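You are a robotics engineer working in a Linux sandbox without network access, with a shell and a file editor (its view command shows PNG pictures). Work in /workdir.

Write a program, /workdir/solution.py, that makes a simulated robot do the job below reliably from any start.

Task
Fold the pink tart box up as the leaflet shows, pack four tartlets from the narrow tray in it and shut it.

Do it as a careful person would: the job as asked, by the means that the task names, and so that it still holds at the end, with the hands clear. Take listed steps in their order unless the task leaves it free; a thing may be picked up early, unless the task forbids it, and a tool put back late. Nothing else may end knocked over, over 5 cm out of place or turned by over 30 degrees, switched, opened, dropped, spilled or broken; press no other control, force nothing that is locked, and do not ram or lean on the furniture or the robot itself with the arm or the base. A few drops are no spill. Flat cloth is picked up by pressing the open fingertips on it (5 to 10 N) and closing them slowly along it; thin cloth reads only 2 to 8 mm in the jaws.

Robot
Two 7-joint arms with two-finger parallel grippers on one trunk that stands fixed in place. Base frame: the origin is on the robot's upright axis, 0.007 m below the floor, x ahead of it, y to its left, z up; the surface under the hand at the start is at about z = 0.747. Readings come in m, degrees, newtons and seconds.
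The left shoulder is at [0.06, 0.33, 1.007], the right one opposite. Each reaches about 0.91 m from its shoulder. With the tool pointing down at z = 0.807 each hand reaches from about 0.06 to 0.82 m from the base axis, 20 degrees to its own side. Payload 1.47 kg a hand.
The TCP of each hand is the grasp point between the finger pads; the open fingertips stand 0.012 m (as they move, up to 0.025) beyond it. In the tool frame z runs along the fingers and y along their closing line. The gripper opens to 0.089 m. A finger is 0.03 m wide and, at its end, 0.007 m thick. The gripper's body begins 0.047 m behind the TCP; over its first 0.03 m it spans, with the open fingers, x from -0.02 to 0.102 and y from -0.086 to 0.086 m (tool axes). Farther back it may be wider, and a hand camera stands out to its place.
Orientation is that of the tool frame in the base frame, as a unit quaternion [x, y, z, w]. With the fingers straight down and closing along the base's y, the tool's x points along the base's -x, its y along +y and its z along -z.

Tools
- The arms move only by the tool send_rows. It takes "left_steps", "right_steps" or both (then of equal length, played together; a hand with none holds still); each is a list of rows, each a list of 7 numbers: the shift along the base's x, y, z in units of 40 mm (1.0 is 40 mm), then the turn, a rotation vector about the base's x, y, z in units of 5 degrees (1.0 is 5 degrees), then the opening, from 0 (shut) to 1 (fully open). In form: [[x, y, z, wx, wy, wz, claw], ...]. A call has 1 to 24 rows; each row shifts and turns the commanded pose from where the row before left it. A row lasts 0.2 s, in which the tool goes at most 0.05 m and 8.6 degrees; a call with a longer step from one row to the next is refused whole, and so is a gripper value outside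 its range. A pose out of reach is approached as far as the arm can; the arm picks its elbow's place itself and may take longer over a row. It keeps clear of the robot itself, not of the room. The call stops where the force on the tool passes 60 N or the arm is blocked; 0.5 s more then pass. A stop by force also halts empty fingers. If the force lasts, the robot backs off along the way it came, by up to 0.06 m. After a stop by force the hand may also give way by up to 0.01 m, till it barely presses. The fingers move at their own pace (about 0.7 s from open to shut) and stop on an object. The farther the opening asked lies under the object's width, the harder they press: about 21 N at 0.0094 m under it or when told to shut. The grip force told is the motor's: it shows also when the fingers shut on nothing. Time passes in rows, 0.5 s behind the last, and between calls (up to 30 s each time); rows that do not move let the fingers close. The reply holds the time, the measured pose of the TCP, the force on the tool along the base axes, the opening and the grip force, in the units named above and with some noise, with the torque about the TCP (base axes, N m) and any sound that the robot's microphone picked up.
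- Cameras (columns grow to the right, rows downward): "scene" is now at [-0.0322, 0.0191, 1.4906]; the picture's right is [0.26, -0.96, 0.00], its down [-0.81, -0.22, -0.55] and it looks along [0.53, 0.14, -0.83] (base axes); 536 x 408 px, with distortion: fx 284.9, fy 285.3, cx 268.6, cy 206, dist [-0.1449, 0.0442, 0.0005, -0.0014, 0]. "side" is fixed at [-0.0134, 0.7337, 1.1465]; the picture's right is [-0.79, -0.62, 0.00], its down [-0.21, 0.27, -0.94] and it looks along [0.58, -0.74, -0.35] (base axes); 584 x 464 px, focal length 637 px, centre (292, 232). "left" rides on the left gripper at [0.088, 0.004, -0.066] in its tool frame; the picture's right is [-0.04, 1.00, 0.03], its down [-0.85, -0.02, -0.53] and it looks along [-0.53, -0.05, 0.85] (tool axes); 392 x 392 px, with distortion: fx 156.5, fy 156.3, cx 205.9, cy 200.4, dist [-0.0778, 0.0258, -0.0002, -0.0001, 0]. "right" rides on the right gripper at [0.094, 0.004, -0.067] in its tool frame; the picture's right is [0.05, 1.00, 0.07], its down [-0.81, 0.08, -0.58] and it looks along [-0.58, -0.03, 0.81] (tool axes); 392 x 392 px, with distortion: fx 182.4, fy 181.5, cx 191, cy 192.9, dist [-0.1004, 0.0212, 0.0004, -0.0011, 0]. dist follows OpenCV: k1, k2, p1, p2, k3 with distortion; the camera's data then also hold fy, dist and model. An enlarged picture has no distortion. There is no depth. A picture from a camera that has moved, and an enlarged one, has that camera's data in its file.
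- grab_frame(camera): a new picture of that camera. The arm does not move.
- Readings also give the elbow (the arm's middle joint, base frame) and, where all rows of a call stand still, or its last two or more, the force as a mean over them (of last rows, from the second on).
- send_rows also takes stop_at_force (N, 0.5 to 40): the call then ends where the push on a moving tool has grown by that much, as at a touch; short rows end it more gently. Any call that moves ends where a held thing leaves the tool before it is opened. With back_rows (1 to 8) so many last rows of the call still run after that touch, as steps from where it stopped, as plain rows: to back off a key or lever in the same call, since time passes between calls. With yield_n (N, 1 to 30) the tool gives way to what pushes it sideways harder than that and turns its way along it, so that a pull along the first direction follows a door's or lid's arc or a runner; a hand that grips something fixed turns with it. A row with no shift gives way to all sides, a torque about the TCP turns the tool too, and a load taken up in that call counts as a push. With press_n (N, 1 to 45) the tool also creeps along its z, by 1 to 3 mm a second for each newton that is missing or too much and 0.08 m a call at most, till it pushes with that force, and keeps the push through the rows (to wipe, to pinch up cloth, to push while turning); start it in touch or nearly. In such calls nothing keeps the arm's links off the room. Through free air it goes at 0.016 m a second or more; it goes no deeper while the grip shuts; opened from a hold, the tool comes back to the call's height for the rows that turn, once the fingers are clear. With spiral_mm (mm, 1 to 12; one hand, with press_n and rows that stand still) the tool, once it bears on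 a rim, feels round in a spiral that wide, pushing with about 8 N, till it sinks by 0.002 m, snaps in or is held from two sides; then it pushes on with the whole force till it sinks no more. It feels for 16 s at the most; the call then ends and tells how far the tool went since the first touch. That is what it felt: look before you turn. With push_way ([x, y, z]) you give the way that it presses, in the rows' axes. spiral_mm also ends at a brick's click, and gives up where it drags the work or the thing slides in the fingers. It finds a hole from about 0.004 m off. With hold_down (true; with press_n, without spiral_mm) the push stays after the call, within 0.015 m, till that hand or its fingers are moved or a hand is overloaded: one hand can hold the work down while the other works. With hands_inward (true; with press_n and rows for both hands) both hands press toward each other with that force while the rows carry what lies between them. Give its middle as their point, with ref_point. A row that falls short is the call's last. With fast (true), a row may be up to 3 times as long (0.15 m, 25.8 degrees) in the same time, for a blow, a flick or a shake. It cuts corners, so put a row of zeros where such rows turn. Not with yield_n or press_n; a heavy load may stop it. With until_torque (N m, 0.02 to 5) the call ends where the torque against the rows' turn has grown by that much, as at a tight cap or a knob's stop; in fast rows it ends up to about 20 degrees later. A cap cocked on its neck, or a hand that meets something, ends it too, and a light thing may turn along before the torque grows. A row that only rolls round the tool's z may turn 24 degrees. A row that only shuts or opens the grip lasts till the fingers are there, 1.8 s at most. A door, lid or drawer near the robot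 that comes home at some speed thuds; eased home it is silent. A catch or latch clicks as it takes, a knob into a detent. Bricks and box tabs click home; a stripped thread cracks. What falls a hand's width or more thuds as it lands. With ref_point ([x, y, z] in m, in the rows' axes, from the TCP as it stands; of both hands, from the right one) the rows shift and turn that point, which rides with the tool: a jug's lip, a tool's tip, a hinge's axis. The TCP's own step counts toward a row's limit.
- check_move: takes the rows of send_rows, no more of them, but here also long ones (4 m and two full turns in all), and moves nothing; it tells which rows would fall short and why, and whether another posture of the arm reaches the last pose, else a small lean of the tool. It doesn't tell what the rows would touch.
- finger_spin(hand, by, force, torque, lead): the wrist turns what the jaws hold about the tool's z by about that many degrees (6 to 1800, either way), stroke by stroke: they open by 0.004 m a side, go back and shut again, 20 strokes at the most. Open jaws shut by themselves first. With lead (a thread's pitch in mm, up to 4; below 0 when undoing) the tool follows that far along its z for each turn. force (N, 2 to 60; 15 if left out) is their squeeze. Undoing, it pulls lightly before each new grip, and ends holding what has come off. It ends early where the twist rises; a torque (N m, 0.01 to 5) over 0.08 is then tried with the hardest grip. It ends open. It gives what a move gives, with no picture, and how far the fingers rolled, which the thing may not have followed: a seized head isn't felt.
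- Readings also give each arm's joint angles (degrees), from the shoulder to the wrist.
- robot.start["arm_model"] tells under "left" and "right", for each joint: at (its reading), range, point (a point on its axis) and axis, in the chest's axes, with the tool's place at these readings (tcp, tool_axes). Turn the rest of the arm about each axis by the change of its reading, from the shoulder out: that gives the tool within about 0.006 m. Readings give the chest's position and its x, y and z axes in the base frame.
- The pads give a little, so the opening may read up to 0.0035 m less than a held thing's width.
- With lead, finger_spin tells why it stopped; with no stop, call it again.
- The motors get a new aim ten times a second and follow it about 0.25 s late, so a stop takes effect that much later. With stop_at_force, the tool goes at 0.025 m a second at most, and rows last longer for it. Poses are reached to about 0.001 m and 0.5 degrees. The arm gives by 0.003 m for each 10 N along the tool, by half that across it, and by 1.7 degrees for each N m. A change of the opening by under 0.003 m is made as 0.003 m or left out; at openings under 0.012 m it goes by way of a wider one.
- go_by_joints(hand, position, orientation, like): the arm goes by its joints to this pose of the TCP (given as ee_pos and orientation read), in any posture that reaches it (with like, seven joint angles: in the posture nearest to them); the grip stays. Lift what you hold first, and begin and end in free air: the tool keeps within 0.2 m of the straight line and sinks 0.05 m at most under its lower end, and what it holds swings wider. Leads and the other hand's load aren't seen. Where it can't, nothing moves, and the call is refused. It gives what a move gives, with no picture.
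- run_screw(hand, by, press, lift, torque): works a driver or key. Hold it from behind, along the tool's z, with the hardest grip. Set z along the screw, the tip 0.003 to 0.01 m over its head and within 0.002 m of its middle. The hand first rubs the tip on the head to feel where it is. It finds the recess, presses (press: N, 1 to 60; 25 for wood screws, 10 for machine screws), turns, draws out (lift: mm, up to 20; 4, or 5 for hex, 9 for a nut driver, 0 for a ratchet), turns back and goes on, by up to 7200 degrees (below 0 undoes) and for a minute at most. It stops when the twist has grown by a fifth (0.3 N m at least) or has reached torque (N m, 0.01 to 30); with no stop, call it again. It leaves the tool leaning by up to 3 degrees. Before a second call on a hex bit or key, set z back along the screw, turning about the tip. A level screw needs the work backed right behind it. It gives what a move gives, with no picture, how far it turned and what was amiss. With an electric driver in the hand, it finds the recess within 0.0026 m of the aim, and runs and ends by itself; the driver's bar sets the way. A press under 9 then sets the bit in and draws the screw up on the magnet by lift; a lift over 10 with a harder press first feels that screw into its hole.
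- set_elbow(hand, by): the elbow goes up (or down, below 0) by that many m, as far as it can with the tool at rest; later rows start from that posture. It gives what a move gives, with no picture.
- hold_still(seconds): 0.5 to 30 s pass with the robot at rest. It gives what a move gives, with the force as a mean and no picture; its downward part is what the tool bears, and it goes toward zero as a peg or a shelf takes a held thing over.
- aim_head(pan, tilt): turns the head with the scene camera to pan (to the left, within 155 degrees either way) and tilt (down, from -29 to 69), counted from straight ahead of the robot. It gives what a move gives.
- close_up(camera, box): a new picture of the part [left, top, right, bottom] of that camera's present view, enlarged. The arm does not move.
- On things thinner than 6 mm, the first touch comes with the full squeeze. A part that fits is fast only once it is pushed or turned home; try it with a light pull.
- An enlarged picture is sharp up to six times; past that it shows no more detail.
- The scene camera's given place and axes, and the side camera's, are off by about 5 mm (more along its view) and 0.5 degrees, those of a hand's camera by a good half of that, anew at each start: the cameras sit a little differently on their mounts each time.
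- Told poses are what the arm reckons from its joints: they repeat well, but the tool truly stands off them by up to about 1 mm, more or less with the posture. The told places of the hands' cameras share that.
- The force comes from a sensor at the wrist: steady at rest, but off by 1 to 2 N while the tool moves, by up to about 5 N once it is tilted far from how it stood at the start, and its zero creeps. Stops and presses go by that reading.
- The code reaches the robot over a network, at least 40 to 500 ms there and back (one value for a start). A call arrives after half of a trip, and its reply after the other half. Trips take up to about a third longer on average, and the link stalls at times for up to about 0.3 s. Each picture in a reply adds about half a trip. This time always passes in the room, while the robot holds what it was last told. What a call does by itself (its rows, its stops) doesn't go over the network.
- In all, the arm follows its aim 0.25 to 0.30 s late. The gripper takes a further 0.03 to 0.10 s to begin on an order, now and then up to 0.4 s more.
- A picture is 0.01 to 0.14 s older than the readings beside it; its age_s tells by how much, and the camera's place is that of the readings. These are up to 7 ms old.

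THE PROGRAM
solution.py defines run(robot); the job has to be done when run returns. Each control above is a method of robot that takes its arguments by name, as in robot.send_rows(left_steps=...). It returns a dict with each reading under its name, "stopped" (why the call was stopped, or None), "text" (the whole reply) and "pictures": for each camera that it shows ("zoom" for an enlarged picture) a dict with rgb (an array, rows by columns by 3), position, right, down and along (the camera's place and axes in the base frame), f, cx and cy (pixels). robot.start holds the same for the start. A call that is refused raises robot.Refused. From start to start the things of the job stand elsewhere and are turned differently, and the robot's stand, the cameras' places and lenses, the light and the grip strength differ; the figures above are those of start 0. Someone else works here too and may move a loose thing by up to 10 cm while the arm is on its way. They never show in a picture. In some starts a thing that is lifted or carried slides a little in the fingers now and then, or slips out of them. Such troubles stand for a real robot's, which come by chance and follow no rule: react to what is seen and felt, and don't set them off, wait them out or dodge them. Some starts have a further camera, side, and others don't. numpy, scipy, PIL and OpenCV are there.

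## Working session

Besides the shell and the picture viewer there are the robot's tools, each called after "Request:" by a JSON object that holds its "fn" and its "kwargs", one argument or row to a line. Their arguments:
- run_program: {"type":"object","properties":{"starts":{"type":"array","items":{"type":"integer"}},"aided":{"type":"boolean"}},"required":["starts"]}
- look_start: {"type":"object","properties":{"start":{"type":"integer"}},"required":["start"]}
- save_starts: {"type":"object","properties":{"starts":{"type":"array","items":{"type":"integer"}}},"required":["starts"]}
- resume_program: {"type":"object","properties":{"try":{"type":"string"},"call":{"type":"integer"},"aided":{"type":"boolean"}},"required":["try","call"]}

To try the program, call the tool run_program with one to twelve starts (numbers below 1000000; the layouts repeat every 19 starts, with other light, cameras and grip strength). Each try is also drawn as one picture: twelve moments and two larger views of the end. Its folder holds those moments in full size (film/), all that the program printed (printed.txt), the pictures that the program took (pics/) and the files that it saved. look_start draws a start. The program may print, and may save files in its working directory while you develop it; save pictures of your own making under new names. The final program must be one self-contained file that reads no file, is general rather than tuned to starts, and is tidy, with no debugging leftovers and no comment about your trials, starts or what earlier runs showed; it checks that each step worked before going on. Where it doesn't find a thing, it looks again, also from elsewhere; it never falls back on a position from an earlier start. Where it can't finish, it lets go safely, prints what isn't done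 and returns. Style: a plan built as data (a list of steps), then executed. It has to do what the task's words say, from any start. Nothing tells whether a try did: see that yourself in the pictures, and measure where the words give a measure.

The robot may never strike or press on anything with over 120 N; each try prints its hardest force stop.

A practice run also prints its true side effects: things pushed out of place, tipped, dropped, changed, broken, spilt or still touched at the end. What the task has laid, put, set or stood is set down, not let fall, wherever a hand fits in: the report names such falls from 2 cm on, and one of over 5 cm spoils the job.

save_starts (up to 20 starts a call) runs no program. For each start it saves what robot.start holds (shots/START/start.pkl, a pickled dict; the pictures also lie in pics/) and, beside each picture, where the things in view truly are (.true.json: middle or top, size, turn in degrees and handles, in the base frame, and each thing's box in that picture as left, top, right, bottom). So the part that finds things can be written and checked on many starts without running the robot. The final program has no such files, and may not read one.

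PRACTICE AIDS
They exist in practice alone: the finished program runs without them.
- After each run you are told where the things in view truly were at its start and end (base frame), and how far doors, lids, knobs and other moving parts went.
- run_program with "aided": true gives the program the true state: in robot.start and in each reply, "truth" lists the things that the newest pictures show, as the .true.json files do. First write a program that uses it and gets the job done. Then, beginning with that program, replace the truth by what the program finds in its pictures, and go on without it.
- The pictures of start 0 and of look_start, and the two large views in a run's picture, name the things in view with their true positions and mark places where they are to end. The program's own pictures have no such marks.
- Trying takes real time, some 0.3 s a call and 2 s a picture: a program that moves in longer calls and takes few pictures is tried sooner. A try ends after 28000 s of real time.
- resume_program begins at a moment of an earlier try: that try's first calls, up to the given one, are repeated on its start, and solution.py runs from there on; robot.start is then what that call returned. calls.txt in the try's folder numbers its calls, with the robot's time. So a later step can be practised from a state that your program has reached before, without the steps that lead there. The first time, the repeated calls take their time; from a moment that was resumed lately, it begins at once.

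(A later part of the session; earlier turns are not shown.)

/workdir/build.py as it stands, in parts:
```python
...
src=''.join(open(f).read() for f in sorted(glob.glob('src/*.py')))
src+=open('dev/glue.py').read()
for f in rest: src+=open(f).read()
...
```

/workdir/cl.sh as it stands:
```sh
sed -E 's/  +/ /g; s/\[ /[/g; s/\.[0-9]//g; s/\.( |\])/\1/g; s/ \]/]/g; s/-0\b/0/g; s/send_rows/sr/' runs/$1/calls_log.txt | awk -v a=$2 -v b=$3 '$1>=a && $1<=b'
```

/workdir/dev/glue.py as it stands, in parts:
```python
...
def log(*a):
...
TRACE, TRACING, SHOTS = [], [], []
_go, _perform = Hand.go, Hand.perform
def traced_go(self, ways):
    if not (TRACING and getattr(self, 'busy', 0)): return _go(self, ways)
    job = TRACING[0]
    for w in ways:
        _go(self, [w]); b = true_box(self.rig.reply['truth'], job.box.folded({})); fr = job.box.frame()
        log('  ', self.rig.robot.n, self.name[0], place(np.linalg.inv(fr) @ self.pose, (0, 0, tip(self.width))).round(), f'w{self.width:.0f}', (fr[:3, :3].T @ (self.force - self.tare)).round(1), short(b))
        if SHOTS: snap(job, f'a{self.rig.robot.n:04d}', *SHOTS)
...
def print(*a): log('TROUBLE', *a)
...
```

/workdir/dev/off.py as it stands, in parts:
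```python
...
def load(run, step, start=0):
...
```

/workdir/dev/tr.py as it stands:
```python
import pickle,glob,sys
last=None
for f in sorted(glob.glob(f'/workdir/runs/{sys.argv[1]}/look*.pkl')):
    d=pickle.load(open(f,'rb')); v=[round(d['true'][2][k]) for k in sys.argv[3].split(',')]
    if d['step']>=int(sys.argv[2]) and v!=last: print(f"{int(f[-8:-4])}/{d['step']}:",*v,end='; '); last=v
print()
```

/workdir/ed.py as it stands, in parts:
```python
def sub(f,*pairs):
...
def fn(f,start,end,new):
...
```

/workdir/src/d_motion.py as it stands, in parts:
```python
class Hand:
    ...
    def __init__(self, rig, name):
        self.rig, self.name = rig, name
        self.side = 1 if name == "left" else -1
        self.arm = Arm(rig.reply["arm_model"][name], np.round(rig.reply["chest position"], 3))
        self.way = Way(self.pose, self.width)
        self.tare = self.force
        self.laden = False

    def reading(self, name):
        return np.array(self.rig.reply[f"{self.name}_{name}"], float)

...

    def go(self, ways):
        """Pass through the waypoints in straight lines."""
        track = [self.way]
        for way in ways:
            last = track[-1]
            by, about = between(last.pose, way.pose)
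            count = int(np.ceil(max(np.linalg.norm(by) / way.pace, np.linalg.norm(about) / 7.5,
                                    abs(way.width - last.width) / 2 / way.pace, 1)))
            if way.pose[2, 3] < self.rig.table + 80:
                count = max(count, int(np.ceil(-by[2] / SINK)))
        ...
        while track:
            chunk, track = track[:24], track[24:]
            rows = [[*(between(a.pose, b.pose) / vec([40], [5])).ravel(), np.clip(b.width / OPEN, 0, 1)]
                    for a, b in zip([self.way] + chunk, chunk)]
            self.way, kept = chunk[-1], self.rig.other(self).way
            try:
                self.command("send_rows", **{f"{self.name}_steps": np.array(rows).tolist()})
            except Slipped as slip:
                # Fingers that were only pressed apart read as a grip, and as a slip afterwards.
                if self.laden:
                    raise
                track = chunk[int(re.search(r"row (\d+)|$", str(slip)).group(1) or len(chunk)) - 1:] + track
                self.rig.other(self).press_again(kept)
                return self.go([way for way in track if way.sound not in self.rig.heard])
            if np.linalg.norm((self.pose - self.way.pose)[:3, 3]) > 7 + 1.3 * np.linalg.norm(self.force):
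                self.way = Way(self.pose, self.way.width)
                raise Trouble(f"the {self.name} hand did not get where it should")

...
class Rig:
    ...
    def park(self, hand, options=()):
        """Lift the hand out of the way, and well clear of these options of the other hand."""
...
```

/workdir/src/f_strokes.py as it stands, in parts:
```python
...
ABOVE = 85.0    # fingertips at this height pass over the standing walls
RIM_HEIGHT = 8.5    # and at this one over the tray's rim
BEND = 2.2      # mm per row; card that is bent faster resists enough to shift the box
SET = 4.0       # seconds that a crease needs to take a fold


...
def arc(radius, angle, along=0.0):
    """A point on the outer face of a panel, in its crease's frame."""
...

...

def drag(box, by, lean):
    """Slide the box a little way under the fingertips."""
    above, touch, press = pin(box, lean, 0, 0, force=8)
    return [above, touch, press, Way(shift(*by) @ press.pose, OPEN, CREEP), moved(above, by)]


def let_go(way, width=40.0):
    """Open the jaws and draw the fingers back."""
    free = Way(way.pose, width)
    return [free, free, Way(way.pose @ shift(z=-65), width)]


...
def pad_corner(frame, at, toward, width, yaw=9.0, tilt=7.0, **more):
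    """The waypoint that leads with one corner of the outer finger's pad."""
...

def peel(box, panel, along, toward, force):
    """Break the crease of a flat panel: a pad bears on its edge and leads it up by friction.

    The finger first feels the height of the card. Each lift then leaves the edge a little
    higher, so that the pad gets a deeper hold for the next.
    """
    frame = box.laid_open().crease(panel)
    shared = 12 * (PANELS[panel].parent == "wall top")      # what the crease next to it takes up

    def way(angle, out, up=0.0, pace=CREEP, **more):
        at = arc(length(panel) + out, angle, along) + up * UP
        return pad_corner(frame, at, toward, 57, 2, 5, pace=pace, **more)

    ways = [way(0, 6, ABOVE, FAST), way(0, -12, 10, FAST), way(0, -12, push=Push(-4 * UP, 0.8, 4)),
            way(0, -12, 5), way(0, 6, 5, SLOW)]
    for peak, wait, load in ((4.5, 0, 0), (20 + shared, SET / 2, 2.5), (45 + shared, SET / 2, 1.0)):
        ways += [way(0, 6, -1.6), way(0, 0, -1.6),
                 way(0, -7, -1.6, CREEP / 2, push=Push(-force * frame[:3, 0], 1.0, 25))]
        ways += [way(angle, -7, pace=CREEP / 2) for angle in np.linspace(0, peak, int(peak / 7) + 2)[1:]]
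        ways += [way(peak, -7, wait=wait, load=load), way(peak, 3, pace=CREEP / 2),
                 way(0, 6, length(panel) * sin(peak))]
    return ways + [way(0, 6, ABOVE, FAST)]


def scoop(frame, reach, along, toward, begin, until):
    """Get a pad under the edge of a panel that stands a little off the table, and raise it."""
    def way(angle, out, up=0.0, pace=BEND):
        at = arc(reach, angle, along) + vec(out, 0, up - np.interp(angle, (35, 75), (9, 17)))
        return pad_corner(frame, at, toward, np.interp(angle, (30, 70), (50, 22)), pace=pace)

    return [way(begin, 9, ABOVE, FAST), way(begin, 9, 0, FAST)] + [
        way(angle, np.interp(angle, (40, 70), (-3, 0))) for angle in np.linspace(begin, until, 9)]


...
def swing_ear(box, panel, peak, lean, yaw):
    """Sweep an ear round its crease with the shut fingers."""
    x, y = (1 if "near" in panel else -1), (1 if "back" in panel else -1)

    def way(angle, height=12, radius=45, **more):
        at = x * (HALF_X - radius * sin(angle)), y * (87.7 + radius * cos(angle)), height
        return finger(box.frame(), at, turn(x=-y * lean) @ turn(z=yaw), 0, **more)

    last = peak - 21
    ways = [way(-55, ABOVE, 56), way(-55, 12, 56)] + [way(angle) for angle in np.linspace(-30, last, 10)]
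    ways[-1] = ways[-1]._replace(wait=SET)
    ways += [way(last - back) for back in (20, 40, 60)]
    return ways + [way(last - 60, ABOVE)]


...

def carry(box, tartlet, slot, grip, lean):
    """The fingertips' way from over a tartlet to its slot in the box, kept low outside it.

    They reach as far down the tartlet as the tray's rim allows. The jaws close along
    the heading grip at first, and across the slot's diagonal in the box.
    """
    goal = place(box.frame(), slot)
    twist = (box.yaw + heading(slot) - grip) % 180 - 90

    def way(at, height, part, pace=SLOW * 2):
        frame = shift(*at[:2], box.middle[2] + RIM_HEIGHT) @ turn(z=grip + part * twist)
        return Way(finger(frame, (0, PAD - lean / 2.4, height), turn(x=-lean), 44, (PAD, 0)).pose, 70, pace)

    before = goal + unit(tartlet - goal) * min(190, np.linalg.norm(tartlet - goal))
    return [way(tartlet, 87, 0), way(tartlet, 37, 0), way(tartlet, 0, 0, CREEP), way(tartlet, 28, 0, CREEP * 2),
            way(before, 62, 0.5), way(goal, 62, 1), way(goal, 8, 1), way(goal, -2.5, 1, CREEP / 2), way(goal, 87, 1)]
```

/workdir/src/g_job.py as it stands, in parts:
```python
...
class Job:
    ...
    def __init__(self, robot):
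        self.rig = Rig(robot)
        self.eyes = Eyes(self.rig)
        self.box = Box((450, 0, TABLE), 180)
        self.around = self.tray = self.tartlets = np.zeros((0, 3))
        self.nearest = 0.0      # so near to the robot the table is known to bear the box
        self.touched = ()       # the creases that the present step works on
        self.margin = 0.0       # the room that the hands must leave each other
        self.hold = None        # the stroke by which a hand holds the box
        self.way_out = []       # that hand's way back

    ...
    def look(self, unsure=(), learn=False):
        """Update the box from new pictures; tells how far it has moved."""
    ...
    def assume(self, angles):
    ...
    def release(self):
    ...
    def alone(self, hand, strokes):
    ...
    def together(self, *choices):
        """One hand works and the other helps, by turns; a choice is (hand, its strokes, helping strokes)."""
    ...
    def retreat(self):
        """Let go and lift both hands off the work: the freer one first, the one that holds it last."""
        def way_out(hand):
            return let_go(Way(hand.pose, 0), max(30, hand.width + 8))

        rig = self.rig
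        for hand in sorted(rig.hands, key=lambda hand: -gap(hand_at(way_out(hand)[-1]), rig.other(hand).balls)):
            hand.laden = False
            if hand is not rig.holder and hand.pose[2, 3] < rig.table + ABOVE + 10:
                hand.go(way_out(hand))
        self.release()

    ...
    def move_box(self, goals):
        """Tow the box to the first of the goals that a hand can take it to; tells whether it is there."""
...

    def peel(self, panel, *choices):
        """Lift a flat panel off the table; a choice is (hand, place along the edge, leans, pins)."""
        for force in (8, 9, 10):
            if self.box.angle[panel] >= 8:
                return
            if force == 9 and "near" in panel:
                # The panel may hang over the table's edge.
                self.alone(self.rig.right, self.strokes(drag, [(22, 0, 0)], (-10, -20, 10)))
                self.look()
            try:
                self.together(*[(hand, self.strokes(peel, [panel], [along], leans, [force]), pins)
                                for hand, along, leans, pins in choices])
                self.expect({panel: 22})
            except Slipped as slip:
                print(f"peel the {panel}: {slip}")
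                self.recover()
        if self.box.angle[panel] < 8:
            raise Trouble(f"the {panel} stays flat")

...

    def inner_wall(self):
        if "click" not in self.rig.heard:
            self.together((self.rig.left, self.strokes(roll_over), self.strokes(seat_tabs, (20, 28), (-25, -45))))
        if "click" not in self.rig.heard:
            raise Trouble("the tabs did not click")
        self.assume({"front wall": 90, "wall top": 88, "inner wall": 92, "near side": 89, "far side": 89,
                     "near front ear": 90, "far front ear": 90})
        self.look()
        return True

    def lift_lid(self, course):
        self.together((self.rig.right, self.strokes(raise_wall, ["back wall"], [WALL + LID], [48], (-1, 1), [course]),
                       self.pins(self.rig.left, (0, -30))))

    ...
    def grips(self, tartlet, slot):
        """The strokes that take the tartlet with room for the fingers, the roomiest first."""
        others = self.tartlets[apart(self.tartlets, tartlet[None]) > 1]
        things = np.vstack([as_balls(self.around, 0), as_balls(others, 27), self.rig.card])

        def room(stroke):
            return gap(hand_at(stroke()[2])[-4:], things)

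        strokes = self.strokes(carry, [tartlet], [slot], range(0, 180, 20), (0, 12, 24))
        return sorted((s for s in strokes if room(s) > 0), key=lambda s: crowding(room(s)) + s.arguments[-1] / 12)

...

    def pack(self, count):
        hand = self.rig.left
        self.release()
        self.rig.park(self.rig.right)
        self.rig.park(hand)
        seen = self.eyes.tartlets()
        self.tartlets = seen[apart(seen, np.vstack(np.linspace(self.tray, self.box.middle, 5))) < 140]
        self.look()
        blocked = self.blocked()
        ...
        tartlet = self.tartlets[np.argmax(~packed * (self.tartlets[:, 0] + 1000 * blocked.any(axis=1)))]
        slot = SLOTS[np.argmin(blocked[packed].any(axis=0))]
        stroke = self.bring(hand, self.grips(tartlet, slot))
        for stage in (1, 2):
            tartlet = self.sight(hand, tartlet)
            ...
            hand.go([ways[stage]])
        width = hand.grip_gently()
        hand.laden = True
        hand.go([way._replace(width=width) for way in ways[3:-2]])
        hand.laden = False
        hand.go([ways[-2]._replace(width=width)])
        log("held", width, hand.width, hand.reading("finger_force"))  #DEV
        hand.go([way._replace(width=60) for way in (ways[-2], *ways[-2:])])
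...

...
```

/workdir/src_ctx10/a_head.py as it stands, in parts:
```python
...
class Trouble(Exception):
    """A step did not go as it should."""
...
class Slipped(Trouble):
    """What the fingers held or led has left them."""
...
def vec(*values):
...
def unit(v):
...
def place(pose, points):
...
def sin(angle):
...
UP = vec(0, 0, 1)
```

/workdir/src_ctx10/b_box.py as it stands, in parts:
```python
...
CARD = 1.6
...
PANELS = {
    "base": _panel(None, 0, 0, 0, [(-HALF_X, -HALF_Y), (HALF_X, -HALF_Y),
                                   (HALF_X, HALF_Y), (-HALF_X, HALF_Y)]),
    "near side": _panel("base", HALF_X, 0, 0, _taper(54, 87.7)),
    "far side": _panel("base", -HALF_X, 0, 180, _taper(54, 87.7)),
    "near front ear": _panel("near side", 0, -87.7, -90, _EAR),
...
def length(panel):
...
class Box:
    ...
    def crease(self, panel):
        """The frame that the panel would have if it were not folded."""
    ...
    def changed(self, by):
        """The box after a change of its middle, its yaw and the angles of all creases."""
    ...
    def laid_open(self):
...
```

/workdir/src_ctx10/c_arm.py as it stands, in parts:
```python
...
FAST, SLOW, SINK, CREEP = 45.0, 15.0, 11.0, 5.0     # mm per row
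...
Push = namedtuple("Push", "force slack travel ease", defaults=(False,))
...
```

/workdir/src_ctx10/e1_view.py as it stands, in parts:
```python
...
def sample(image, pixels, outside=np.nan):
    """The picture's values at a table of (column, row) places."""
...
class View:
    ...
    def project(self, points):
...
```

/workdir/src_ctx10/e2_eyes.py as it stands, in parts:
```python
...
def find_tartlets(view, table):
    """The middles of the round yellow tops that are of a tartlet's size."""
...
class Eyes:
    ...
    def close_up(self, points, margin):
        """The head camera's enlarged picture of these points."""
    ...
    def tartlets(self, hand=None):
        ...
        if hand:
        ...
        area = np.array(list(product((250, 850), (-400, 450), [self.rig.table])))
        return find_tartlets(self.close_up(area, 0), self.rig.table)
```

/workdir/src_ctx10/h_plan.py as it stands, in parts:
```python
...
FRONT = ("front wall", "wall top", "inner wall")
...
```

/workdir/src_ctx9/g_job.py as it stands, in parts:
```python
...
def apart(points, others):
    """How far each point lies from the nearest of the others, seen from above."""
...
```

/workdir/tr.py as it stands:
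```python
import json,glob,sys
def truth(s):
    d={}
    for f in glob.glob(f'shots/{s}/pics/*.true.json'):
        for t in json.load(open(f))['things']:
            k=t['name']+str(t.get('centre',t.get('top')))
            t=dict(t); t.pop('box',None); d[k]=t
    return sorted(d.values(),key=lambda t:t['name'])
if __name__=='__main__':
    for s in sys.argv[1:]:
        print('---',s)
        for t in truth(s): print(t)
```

```bash
cd /workdir; for d in runs/09[0-6]_* runs/08[5-9]_*; do [ -n "$(ls $d/look*.pkl 2>/dev/null)" ] && echo "${d#runs/} $(python3 dev/tr.py ${d#runs/} 9 'wall top,inner wall' | cut -c1-150)"; done
```

```text
091_start23 431/9: 1 56; 449/9: 95 85; 491/11: 94 85; 527/12: 88 92; 
091_start24 325/9: 1 57; 343/9: 89 91; 408/12: 88 92; 503/14: 88 91; 543/16: 88 92; 548/16: 88 91; 567/17: 88 92; 572/17: 88 91; 592/18: 88 92; 597/18: 88 91; 614
091_start27 277/9: 1 57; 295/9: 93 86; 
091_start29 
091_start30 265/9: 3 56; 285/9: 96 83; 343/11: 95 84; 351/12: 95 92; 361/12: 88 84; 395/13: 95 92; 406/13: 88 84; 449/14: 95 84; 468/14: 94 85; 489/16: 88 92; 494
091_start34 280/9: 1 57; 305/9: 95 85; 366/11: 94 86; 374/12: 94 92; 384/12: 88 86; 419/13: 94 92; 429/13: 88 86; 468/14: 94 86; 487/14: 93 86; 508/16: 88 92; 513
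091_start35 264/9: 8 45; 284/9: 95 84; 349/12: 95 92; 359/12: 88 84; 399/13: 95 92; 410/13: 88 84; 448/14: 95 84; 477/16: 88 92; 482/16: 95 84; 511/17: 88 92; 516
091_start36 
091_start37 
091_start41 325/9: 1 56; 357/9: 96 84; 419/9: 97 83; 431/9: 96 83; 
094_start23 374/9: 1 55; 390/9: 91 88; 455/12: 91 92; 465/12: 88 92; 
094_start29 375/9: 1 56; 394/9: 88 92; 766/20: 87 92; 
094_start37 
094_start39 340/9: 2 53; 349/9: 1 53; 359/9: 88 91; 420/11: 86 93; 430/12: 86 92; 440/12: 88 92; 469/12: 88 93; 481/13: 86 92; 509/13: 88 92; 560/14: 86 94; 580/1
094_start40 357/9: 10 38; 377/9: 87 92; 456/12: 88 92; 499/13: 87 92; 506/13: 88 92; 525/13: 87 92; 548/13: 88 92; 572/13: 87 92; 581/13: 88 92; 601/14: 87 92; 64
094_start41 341/9: 1 55; 370/9: 92 87; 426/11: 92 88; 435/12: 92 92; 445/12: 88 92; 
094_start44 469/9: 1 52; 503/9: 87 92; 586/12: 88 92; 599/12: 87 92; 614/12: 88 92; 655/13: 87 92; 665/13: 88 92; 681/13: 87 92; 709/13: 88 92; 751/14: 87 92; 835
094_start45 323/9: 2 50; 341/9: 88 91; 408/12: 88 92; 425/12: 88 91; 437/12: 88 92; 452/12: 88 91; 492/13: 88 92; 500/13: 88 91; 526/13: 88 92; 556/14: 88 91; 566
094_start47 318/9: 1 55; 335/9: 90 89; 396/11: 83 96; 404/12: 83 92; 414/12: 88 92; 461/13: 88 96; 498/14: 83 96; 516/14: 80 99; 537/16: 88 92; 542/16: 80 99; 561
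094_start52 335/9: 1 58; 352/9: 88 91; 411/11: 82 98; 419/12: 82 92; 436/12: 88 92; 448/12: 82 92; 462/12: 88 92; 550/14: 82 98; 570/14: 80 100; 591/16: 88 92; 59
095_start52 685/20: 89 90; 
096_start37 315/9: 1 44; 346/9: 84 95; 418/12: 88 92; 466/13: 84 92; 476/13: 88 92; 504/13: 88 95; 514/14: 84 95; 555/16: 88 92; 560/16: 84 95; 579/17: 88 92; 584
096_start38 265/9: 1 56; 289/9: 89 90; 353/12: 88 92; 403/13: 89 92; 412/13: 88 92; 451/14: 89 90; 479/16: 88 92; 484/16: 89 92; 504/17: 88 92; 509/17: 89 90; 530
096_start42 290/9: 2 58; 307/9: 90 90; 372/12: 88 92; 420/13: 90 92; 431/13: 88 92; 470/14: 90 90; 488/14: 89 90; 509/16: 88 92; 514/16: 89 90; 535/17: 88 92; 540
096_start50 313/9: 1 59; 331/9: 88 91; 397/12: 88 92; 
096_start51 323/9: 2 44; 366/9: 32 75; 393/9: 86 94; 460/12: 88 92; 491/12: 86 94; 502/12: 88 92; 552/13: 86 92; 563/13: 88 94; 600/14: 86 94; 640/16: 88 92; 645/
096_start52 297/9: 1 57; 314/9: 91 88; 382/12: 88 92; 431/13: 91 92; 441/13: 88 92; 478/14: 91 88; 498/14: 91 89; 519/16: 88 92; 524/16: 91 89; 544/17: 88 92; 549
096_start53 281/9: 1 57; 299/9: 90 89; 367/12: 90 92; 377/12: 88 89; 411/13: 90 92; 421/13: 88 89; 459/14: 90 89; 500/16: 88 92; 505/16: 90 89; 528/17: 88 92; 533
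096_start60 293/9: 1 58; 324/9: 95 84; 385/11: 94 85; 394/12: 88 92; 444/13: 94 92; 454/13: 88 92; 492/14: 94 85; 510/14: 94 86; 531/16: 88 92; 536/16: 94 86; 556
087_start20 
```

```bash
cd /workdir && grep -E '^ +(44[2-9]|45[0-8]) [lr] ' runs/101_start204/log.txt | sed -E 's/  +/ /g; s/\[ /[/g' | cut -c1-160; bash cl.sh 101_start204 442 456 | cut -c1-60; python3 - <<'E'
import pickle,glob
for f in sorted(glob.glob('runs/101_start204/look*.pkl'))[-4:]:
    d=pickle.load(open(f,'rb')); seen={}
    for t in d['things']:
        if any(k in t['name'] for k in ('side','ear','wall')) and 'now' in t: seen[t['name'][14:]]=t['now']
    print(f[-8:],seen)
E
```

```text
 442 r [-0. 318. 27.] w2 [0.3 1.8 0. ] [493.2 -152.4 749.2] 177.9 ns=89 fs=89 nfe=90 nbe=86 ffe=90 fbe=85 fw=90 wt=87 iw=92 f=85
 443 r [-0. 312. 72.] w2 [-2.6 0.9 -0.1] [493.2 -152.4 749.2] 177.9 ns=89 fs=89 nfe=90 nbe=86 ffe=90 fbe=85 fw=90 wt=87 iw=92 l=8 f=73
 444 r [-0. 297. 115.] w2 [-2.5 -0.9 -0.7] [493.3 -152.4 749.2] 177.8 ns=89 fs=89 nfe=90 nbe=86 ffe=90 fbe=85 fw=90 wt=87 iw=92 l=12 f=62
 445 r [-0. 273. 154.] w2 [-0.2 -2.5 -2.6] [493.3 -152.4 749.2] 177.8 ns=89 fs=89 nfe=90 nbe=86 ffe=90 fbe=85 fw=90 wt=87 iw=92 l=19 f=50
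 446 r [-0. 243. 186.] w2 [-3.2 -4.2 -5.7] [493.4 -152.2 749.1] 178.0 ns=89 fs=88 nfe=90 nbe=86 ffe=90 fbe=82 fw=90 wt=82 iw=97 f=39
 447 r [1. 207. 214.] w2 [-0.4 -2.6 -5.3] [493.1 -152.6 749. ] 177.7 ns=89 fs=88 nfe=90 nbe=86 ffe=90 fbe=84 fw=90 wt=77 iw=102 f=30
 448 r [0. 167. 237.] w2 [0.4 -2.4 -5.9] [493.2 -152.7 749.1] 177.7 ns=89 fs=88 nfe=90 nbe=88 ffe=90 fbe=85 fw=90 wt=77 iw=102 bw=61 f=24
 449 r [0. 123. 249.] w2 [1.8 -1.3 -8.2] [493.2 -152.6 749.1] 177.7 ns=89 fs=88 nfe=90 nbe=89 ffe=90 fbe=85 fw=90 wt=77 iw=102 bw=74 f=15
 450 r [-0. 77. 252.] w2 [0.9 0.4 -7.2] [493.3 -152.7 749.1] 177.8 ns=89 fs=88 nfe=90 nbe=89 ffe=90 fbe=85 fw=90 wt=77 iw=102 bw=86 f=6
 452 r [-0. 123. 249.] w2 [0.8 -1.7 -7.3] [493.4 -152.6 749.1] 177.8 ns=89 fs=88 nfe=90 nbe=89 ffe=90 fbe=85 fw=90 wt=77 iw=102 bw=75 f=14
 453 r [0. 168. 238.] w2 [2.1 -2.7 -6.1] [493.5 -152.7 749.1] 177.8 ns=89 fs=88 nfe=90 nbe=88 ffe=90 fbe=85 fw=90 wt=77 iw=102 bw=64 f=22
 454 r [0. 209. 218.] w2 [0.7 -3.3 -4.9] [493.6 -152.6 749. ] 178.0 ns=89 fs=88 nfe=90 nbe=87 ffe=90 fbe=87 fw=90 wt=77 iw=102 f=30
 455 r [-0. 246. 191.] w2 [1.4 -4. -3.3] [493.6 -152.7 749. ] 178.0 ns=89 fs=88 nfe=90 nbe=86 ffe=90 fbe=86 fw=90 wt=77 iw=102 f=38
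 456 r [-0. 278. 156.] w2 [2.1 -3.1 -1.9] [493.6 -152.8 749.1] 177.9 ns=89 fs=89 nfe=90 nbe=86 ffe=90 fbe=85 fw=90 wt=77 iw=102 l=6 f=47
 457 r [-1. 301. 117.] w2 [3.2 -1.6 -0.6] [493.6 -152.8 749.1] 177.9 ns=89 fs=89 nfe=90 nbe=86 ffe=90 fbe=85 fw=90 wt=77 iw=102 l=6 f=56
 458 r [-1. 316. 74.] w2 [-0.6 -0.5 0.3] [493.6 -152.8 749.1] 177.9 ns=89 fs=89 nfe=90 nbe=86 ffe=90 fbe=85 fw=90 wt=77 iw=102 l=6 f=64
442 sr 5 R 1 [491 -131 765] [-2 0 31] 90 [482 -472 801] [0 -
443 sr 2 R 1 [491 -131 765] [-4 2 34] 90 [482 -465 846] [2 -
444 sr 2 R 1 [491 -131 765] [-4 1 33] 90 [483 -449 890] [2 0
445 sr 2 R 1 [491 -131 765] [-4 1 33] 90 [483 -425 928] [0 1
446 sr 2 R 1 [491 -131 765] [-4 1 33] 90 [484 -394 961] [3 3
447 sr 2 R 1 [491 -131 765] [-3 1 32] 90 [485 -357 988] [0 1
448 sr 2 R 1 [491 -131 765] [-3 1 33] 90 [487 -316 1011] [0 
449 sr 2 R 1 [491 -131 765] [-3 1 33] 90 [488 -271 1023] [-1
450 sr 2 R 1 [491 -131 765] [-3 1 33] 90 [490 -225 1026] [-1
451 hold_still 0 R 1 [491 -131 765] [-3 1 33] 90 [490 -225 1
452 sr 2 R 1 [491 -131 765] [-4 1 33] 90 [489 -272 1023] [0 
453 sr 2 R 1 [491 -131 765] [-4 2 33] 90 [487 -318 1012] [-2
454 sr 2 R 1 [491 -131 765] [-4 1 33] 90 [485 -361 993] [0 2
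455 sr 2 R 1 [491 -131 765] [-4 1 33] 90 [484 -399 965] [-1 
456 sr 2 R 1 [491 -131 765] [-4 1 33] 90 [483 -432 931] [-2 
0382.pkl {'inner wall': 92.0, 'front wall': 89.5, 'wall top': 87.2, 'right front ear': 89.6, 'right side': 89.1, 'left front ear': 89.6, 'left side': 89.2, 'right back ear': 86.3, 'left back ear': 80.5}
0424.pkl {'inner wall': 92.0, 'front wall': 89.5, 'wall top': 87.2, 'right front ear': 89.6, 'right side': 89.1, 'left front ear': 89.6, 'left side': 89.2, 'right back ear': 86.3, 'left back ear': 80.5}
0429.pkl {'inner wall': 92.0, 'front wall': 89.5, 'wall top': 87.2, 'right front ear': 89.6, 'right side': 89.1, 'left front ear': 89.6, 'left side': 89.2, 'right back ear': 86.2, 'left back ear': 80.5}
0466.pkl {'inner wall': 102.5, 'front wall': 89.6, 'wall top': 76.6, 'right front ear': 89.6, 'right side': 88.8, 'left front ear': 89.9, 'left side': 88.6, 'right back ear': 86.4, 'left back ear': 80.6}
```

```bash
cd /workdir && python3 - <<'E'
import pickle,glob,re
for r in sorted(glob.glob('runs/09[1-6]_*')+glob.glob('runs/101_*')):
    fs=sorted(glob.glob(r+'/look*.pkl')); A={}; B={}; C={}
    for f in fs:
        d=pickle.load(open(f,'rb'))
        for t in d['things']:
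            if 'now' in t:
                n=t['name'][14:]
                if d['step']<=8: A[n]=round(t['now'])
                if d['step']<=10: B[n]=round(t['now'])
                C[n]=round(t['now'])
    if 'left back ear' not in A or not fs: continue
    L=open(r+'/log.txt').read(); p=re.findall(r'pairs \S+ (\w+ swing_ear\S+)|== ([45]) ',L)
    print(r[5:],'ears',A['right back ear'],A['left back ear'],A['right front ear'],A['left front ear'],'sides',A['right side'],A['left side'],'wt',B.get('wall top'),C.get('wall top'),'step',d['step'],' '.join((a or b).replace('swing_ear','') for a,b in p))
E
```

```text
091_start23 ears 86 84 85 85 sides 84 83 wt 95 94 step 12 right (150,26,0) right (150,26,0) right (150,26,0) right (150,26,90) right (150,26,90) 4 5 left (150,0,90)f
091_start24 ears 86 83 86 86 sides 85 83 wt 89 88 step 20 right (150,26,-45) right (150,0,45)f right (150,0,90) 4 5 left (150,0,90)f
091_start27 ears 85 81 87 86 sides 84 82 wt 93 93 step 9 right (150,26,90) 4 5 left (150,0,90)f
091_start29 ears 87 94 88 -2 sides 86 41 wt 0 0 step 7 right (150,26,-45) right (150,26,90) right (150,26,90) 4 5 left (150,0,90)f
091_start30 ears 87 85 88 85 sides 84 83 wt 96 92 step 20 right (150,0,45)f 4 5 left (150,0,90)f
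091_start34 ears 88 85 88 84 sides 84 83 wt 95 93 step 20 right (150,26,90) 4 5 left (150,0,90)f
091_start35 ears 87 83 88 87 sides 84 83 wt 95 95 step 20 right (150,0,45)f 4 5 left (150,0,90)f
091_start36 ears 84 83 88 -11 sides 83 84 wt 0 0 step 6 right (150,26,0) 4 5 left (150,0,90)f
091_start41 ears 88 84 87 86 sides 85 84 wt 96 96 step 9 right (150,26,90) right (150,26,90) 4 5 left (150,0,90)f
094_start23 ears 87 86 85 86 sides 86 82 wt 91 91 step 13 left (150,0,90)f 4 right (150,0,-45)f 5 left (150,0,90)
094_start29 ears 89 86 89 85 sides 88 85 wt 88 87 step 20 left (150,0,90)f 4 right (150,0,90) 5 left (150,0,90)
094_start37 ears 0 0 0 0 sides 0 0 wt 0 0 step 0 
094_start39 ears 85 84 88 86 sides 88 84 wt 88 85 step 20 right (150,26,0) 4 5 left (150,0,90)f
094_start40 ears 88 87 88 88 sides 85 84 wt 87 87 step 20 left (150,0,90)f 4 right (150,0,90) 5 left (150,0,90)f
094_start41 ears 88 84 87 86 sides 85 84 wt 92 92 step 13 right (150,26,90) right (150,26,90) 4 5 left (150,0,90)f
094_start44 ears 84 84 86 85 sides 86 83 wt 87 87 step 20 right (150,26,0) 4 5 left (150,0,90)f
094_start45 ears 89 86 88 84 sides 83 82 wt 88 88 step 20 left (150,0,90) 4 right (150,0,0) 5 left (150,0,0)f
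094_start47 ears 85 83 87 85 sides 87 84 wt 90 80 step 20 right (150,26,0) 4 5 left (150,0,90)f
094_start52 ears 85 82 85 86 sides 86 83 wt 88 49 step 20 right (150,26,0) 4 5 left (150,0,90)f
096_start37 ears 87 85 86 85 sides 84 84 wt 84 84 step 20 right (150,26,90) 4 5 left (150,0,90)f
096_start38 ears 88 86 89 87 sides 83 84 wt 89 89 step 20 left (150,0,90)f 4 5 left (150,0,90)f
096_start42 ears 88 87 89 85 sides 83 84 wt 90 89 step 20 left (150,0,90)f 4 right (150,0,-45)f 5 left (150,0,90)f
096_start50 ears 87 86 86 86 sides 84 84 wt 88 88 step 20 right (150,26,90) 4 5 left (150,0,90)f
096_start51 ears 89 86 88 85 sides 84 82 wt 86 86 step 20 left (150,0,90)f 4 right (150,14,45)f 5 left (150,0,90)f
096_start52 ears 87 86 85 86 sides 84 87 wt 91 91 step 20 right (150,26,90) 4 5 left (150,0,90)f
096_start53 ears 88 86 87 86 sides 85 84 wt 90 90 step 20 right (150,26,90) 4 5 left (150,0,90)f
096_start60 ears 88 84 87 85 sides 86 84 wt 95 93 step 20 right (150,26,0) right (150,26,90) 4 5 left (150,0,90)f
101_start202 ears 0 0 0 0 sides 0 0 wt 0 0 step 1 
101_start204 ears 86 81 87 87 sides 84 83 wt 87 77 step 11 right (150,26,90) 4 5 left (150,0,90)f
```

```bash
cd /workdir && cat ed.py && cp -r src src_ctx11
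python3 - <<'E'
from ed import *
f='src/f_strokes.py'
s=open(f).read()
a=s.index('def drag('); b=s.index('def let_go(')
s=s[:a]+s[b:]
a=s.index('def peel('); b=s.index('def scoop(')
s=s[:a]+'''def at_edge(box, panel, along, toward):
    """How to lay out a pad's waypoints at a flat panel's edge, and those by which it feels the card's height."""
    frame = box.laid_open().crease(panel)

    def way(angle, out, up=0.0, pace=CREEP, **more):
        at = arc(length(panel) + out, angle, along) + up * UP
        return pad_corner(frame, at, toward, 57, 2, 5, pace=pace, **more)

    return way, [way(0, 6, ABOVE, FAST), way(0, -12, 10, FAST), way(0, -12, push=Push(-4 * UP, 0.8, 4)),
                 way(0, -12, 5), way(0, 6, 5, SLOW)]


def shove(box, toward):
    """Push the flat blank a little way from the robot, with a pad that only skims the table."""
    way, ways = at_edge(box, "near side", 55, toward)
    return ways + [way(0, 6, 0.3), way(0, -2, 0.3), way(0, -6, -0.5), way(0, -SHOVE, -0.5), way(0, 0, ABOVE, FAST)]


def peel(box, panel, along, toward, force):
    """Break the crease of a flat panel: a pad bears on its edge and leads it up by friction.

    Each lift leaves the edge a little higher, so that the pad gets a deeper hold for the next.
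    """
    way, ways = at_edge(box, panel, along, toward)
    push = Push(-force * box.laid_open().crease(panel)[:3, 0], 1.0, 25)
    shared = 12 * (PANELS[panel].parent == "wall top")      # what the crease next to it takes up
    for peak, wait, load in ((4.5, 0, 0), (20 + shared, SET / 2, 2.5), (45 + shared, SET / 2, 1.0)):
        ways += [way(0, 6, -1.6), way(0, 0, -1.6), way(0, -7, -1.6, CREEP / 2, push=push)]
        ways += [way(angle, -7, pace=CREEP / 2) for angle in np.linspace(0, peak, int(peak / 7) + 2)[1:]]
        ways += [way(peak, -7, wait=wait, load=load), way(peak, 3, pace=CREEP / 2),
                 way(0, 6, length(panel) * sin(peak))]
    return ways + [way(0, 6, ABOVE, FAST)]


'''+s[b:]
s=s.replace('''RIM_HEIGHT = 8.5    # and at this one over the tray's rim
''','''RIM_HEIGHT = 8.5    # and at this one over the tray's rim
TRAY_FLOOR = 3.8
SHOVE = 22.0    # so far the box is moved away from the table's edge
''')
s=s.replace('def carry(box, tartlet, slot, grip, lean):','def carry(box, tartlet, foot, slot, grip, lean):')
s=s.replace('''    """The fingertips' way from over a tartlet to its slot in the box, kept low outside it.

    They reach as far down the tartlet as the tray's rim allows. The jaws close along
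    the heading grip at first, and across the slot's diagonal in the box.
''','''    """The fingertips' way from over a tartlet, whose foot is so high, to its slot in the box.

    They reach as far down the tartlet as the tray's rim allows, and keep low outside the box.
    The jaws close along the heading grip at first, and across the slot's diagonal in the box.
''')
s=s.replace('''    return [way(tartlet, 87, 0), way(tartlet, 37, 0), way(tartlet, 0, 0, CREEP), way(tartlet, 28, 0, CREEP * 2),
            way(before, 62, 0.5), way(goal, 62, 1), way(goal, 8, 1), way(goal, -2.5, 1, CREEP / 2), way(goal, 87, 1)]
''','''    return [way(tartlet, 87, 0), way(tartlet, 37, 0), way(tartlet, foot - TRAY_FLOOR, 0, CREEP),
            way(tartlet, 28, 0, CREEP * 2), way(before, 62, 0.5), way(goal, 62, 1), way(goal, 8, 1),
            way(goal, CARD - TRAY_FLOOR, 1, CREEP / 2), way(goal, 87, 1)]
''')
open(f,'w').write(s)

f='src/d_motion.py'
s=open(f).read()
s=s.replace('''        self.laden = False

    def reading''','''
    def reading''')
s=s.replace('''    def go(self, ways):
        """Pass through the waypoints in straight lines."""''','''    def go(self, ways, laden=False):
        """Pass through the waypoints in straight lines; a laden hand halts where its load seems to slip."""''')
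s=s.replace('''                # Fingers that were only pressed apart read as a grip, and as a slip afterwards.
                if self.laden:
                    raise
''','''                if laden:
                    return
                # Fingers that were only pressed apart read as a grip, and as a slip afterwards.
''')
s=s.replace('''                return self.go([way for way in track if way.sound not in self.rig.heard])
''','''                self.go([way for way in track if way.sound not in self.rig.heard])
                return
''')
open(f,'w').write(s)

f='src/e2_eyes.py'
s=open(f).read()
s=s.replace('''        return find_tartlets(self.close_up(area, 0), self.rig.table)
''','''        return find_tartlets(self.close_up(area, 0), self.rig.table)

    def holds(self, hand, top):
        """Whether the hand's camera shows a tartlet's top round this place in the tool's frame."""
        view = self.view(hand.name)
        points = place(hand.pose, top) + list(product((-9, 0, 9), (-9, 0, 9), [0]))
        log("holds", np.median(sample(view.yellow, view.project(points[None]), 0)).round(2), np.median(view.yellow).round(2))  #DEV
        return np.median(sample(view.yellow, view.project(points[None]), 0)) > np.median(view.yellow) + 0.15
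''')
open(f,'w').write(s)

f='src/g_job.py'
s=open(f).read()
s=s.replace('''            hand.laden = False
            if hand is not''','''            if hand is not''')
s=s.replace('''            if force == 9 and "near" in panel:
                # The panel may hang over the table's edge.
                self.alone(self.rig.right, self.strokes(drag, [(22, 0, 0)], (-10, -20, 10)))
                self.look()
''','''            if force > 8 and "near" in panel and self.box.middle[0] < self.nearest + 2.5 * SHOVE:
                self.leave_edge()
''')
s=s.replace('''    def peel(self, panel, *choices):''','''    def leave_edge(self):
        """A finger may meet the table's edge instead of the card's: get the box farther onto the table."""
        if not self.move_box([self.box.changed(vec(SHOVE, 0, 0, 0))]):
            self.alone(self.rig.right, self.strokes(shove, (1, -1)))
            self.look()

    def peel(self, panel, *choices):''')
a=s.index('    def inner_wall('); b=s.index('    def lift_lid(')
s=s[:a]+'''    def upright(self):
        """Whether the front wall stands by itself, which it does only when it is locked."""
        self.release()
        self.rig.park(self.rig.left)
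        self.look(FRONT[:1])
        return self.box.angle["front wall"] > 72

    def inner_wall(self):
        if not self.upright():
            self.rig.heard.clear()
            self.together((self.rig.left, self.strokes(roll_over), self.strokes(seat_tabs, (20, 28), (-25, -45))))
            if "click" not in self.rig.heard:
                raise Trouble("the tabs did not click")
        self.assume({"front wall": 90, "wall top": 88, "inner wall": 92, "near side": 89, "far side": 89,
                     "near front ear": 90, "far front ear": 90})
        self.look()
        return True

'''+s[b:]
s=s.replace('''        strokes = self.strokes(carry, [tartlet], [slot], range(0, 180, 20), (0, 12, 24))
''','''        foot = TRAY_FLOOR * (apart(tartlet[None], self.tray)[0] < 70)
        strokes = self.strokes(carry, [tartlet], [foot], [slot], range(0, 180, 20), (0, 12, 24))
''')
s=s.replace('''    def pack(self, count):''','''    def convey(self, hand, tartlet, ways):
        """Carry the tartlet along; so light a grip can read as lost when it is not, but the camera tells."""
        top = place(np.linalg.inv(hand.pose), tartlet)
        for index, _ in product(range(len(ways)), range(8)):
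            if np.allclose(hand.way.pose, ways[index].pose):
                continue
            try:
                hand.go([ways[index]], laden=True)
            except Trouble:
                hand.go(ways[:index][::-1])
                raise
            if not self.eyes.holds(hand, top):
                raise Slipped("the tartlet has slipped from the fingers")

    def pack(self, count):''')
s=s.replace('''        hand.laden = True
        hand.go([way._replace(width=width) for way in ways[3:-2]])
        hand.laden = False
        hand.go([ways[-2]._replace(width=width)])
''','''        self.convey(hand, tartlet, [way._replace(width=width) for way in ways[2:-1]])
''')
open(f,'w').write(s)

f='dev/glue.py'
s=open(f).read()
s=s.replace('''def traced_go(self, ways):
    if not (TRACING and getattr(self, 'busy', 0)): return _go(self, ways)''','''def traced_go(self, ways, **kw):
    if not (TRACING and getattr(self, 'busy', 0)): return _go(self, ways, **kw)''')
open(f,'w').write(s)
E
grep -n "laden" src/*.py; python3 dev/tr.py 096_start51 9 'front wall,wall top,inner wall' | cut -c1-200; python3 dev/tr.py 091_start41 9 'front wall,wall top,inner wall' | cut -c1-200; grep -h "did not click" -A2 runs/0[89]*/log.txt | cut -c1-150 | head -20
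```

```text
def sub(f,*pairs):
    f=f if '/' in f else __import__('glob').glob(f'/workdir/src/{f}*')[0]
    s=open(f).read()
    for a,b in zip(pairs[::2],pairs[1::2]):
        assert s.count(a)==1,(f,s.count(a),a)
        s=s.replace(a,b)
    open(f,'w').write(s)
def fn(f,start,end,new):
    f=f if '/' in f else __import__('glob').glob(f'/workdir/src/{f}*')[0]
    s=open(f).read(); i=s.index(start); j=s.index(end,i+1) if end else len(s)
    open(f,'w').write(s[:i]+new+s[j:])
src/d_motion.py:43:    def go(self, ways, laden=False):
src/d_motion.py:44:        """Pass through the waypoints in straight lines; a laden hand halts where its load seems to slip."""
src/d_motion.py:66:                if laden:
src/g_job.py:411:                hand.go([ways[index]], laden=True)
323/9: 47 2 44; 366/9: 52 32 75; 393/9: 90 86 94; 460/12: 90 88 92; 491/12: 90 86 94; 502/12: 90 88 92; 552/13: 90 86 92; 563/13: 90 88 94; 600/14: 90 86 94; 640/16: 90 88 92; 645/16: 90 86 94; 665/17
325/9: 34 1 56; 331/9: 33 1 56; 357/9: 90 96 84; 419/9: 90 97 83; 431/9: 90 96 83; 
(1.3,32.5)30.5/1.4/57.2 (1.6,13.8)90.3/53.2/121.1 (14.4,50.6)90.3/58.2/121.5 TROUBLE lock the inner wall over the ears: the tabs did not click
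  look 323 0.87 [-1.1  1.8  0.8  0.1] fw=51/52 wt=57/31 iw=34/73

--
(1.1,35.7)51.6/31.1/73.1 (2.5,14.4)90.2/65.2/109.9 (15.9,50.5)90.0/71.3/109.0 TROUBLE lock the inner wall over the ears: the tabs did not click
  look 357 0.89 [-0.7  2.   0.8  0.1] fw=52/52 wt=50/37 iw=41/72

--
(0.4,32.3)51.8/36.7/72.0 (2.8,12.4)90.0/71.0/104.5 (15.4,50.6)90.0/76.8/103.6 TROUBLE lock the inner wall over the ears: the tabs did not click
  look 390 0.80 [ 0.6  2.3  0.8 -0.1] fw=52/52 wt=56/39 iw=52/71

--
(3.6,13.3)89.5/75.5/100.0 (12.5,47.5)90.0/77.4/103.0 TROUBLE lock the inner wall over the ears: the tabs did not click
== 9 lock the inner wall over the ears False t=704 real=1616 call=449 [ 476.9 -106.5  736.7] 184.3 ns=106 fs=80 nfe=79 nbe=111 ffe=63 fbe=82 fw=52 wt=
--
(1.5,13.6)90.2/52.7/122.1 (16.4,49.3)90.3/57.4/122.3 TROUBLE lock the inner wall over the ears: the tabs did not click
  look 347 0.41 [ 16.9 -34.8 -29.5  -1.7] fw=46/86 wt=5/34 iw=41/92
  look 356 0.91 [-1.3 -0.8 -7.4 -0.4] fw=52/50 wt=27/31 iw=4/75
--
(3.3,13.4)90.2/54.8/121.1 (18.6,46.8)90.3/57.8/121.9 TROUBLE lock the inner wall over the ears: the tabs did not click
```

```bash
cd /workdir && python3 - <<'E'
from ed import *
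sub('g_job','''        if not self.upright():
''','''        if not (self.clicked and self.upright()):
''','''                raise Trouble("the tabs did not click")
''','''                raise Trouble("the tabs did not click")
            self.clicked = True
''','''        self.margin = 0.0 ''','''        self.clicked = False    # whether the inner wall's tabs have been heard to go home
        self.margin = 0.0 ''')
fn('g_job','        for index, _ in product(range(len(ways))','    def pack(','''        for index, way in enumerate(ways):
            while not np.allclose(hand.way.pose, way.pose):
                try:
                    hand.go([way], laden=True)
                except Trouble:
                    hand.go(ways[:index][::-1])
                    raise
                if not self.eyes.holds(hand, top):
                    raise Slipped("the tartlet has slipped from the fingers")

''')
sub('f_str','''    ways[-1] = ways[-1]._replace(wait=SET)
    ways += [way(last - back)''','''    onward = unit((way(peak).pose - way(last).pose)[:3, 3])
    ways[-1] = ways[-1]._replace(push=Push(7 * onward, 1.5, 6), wait=SET)
    ways += [way(last - back)''')
E
X="TRACE=[1,4,5,6,7]" python3 build.py 0 7
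```

```text
(no output)
```

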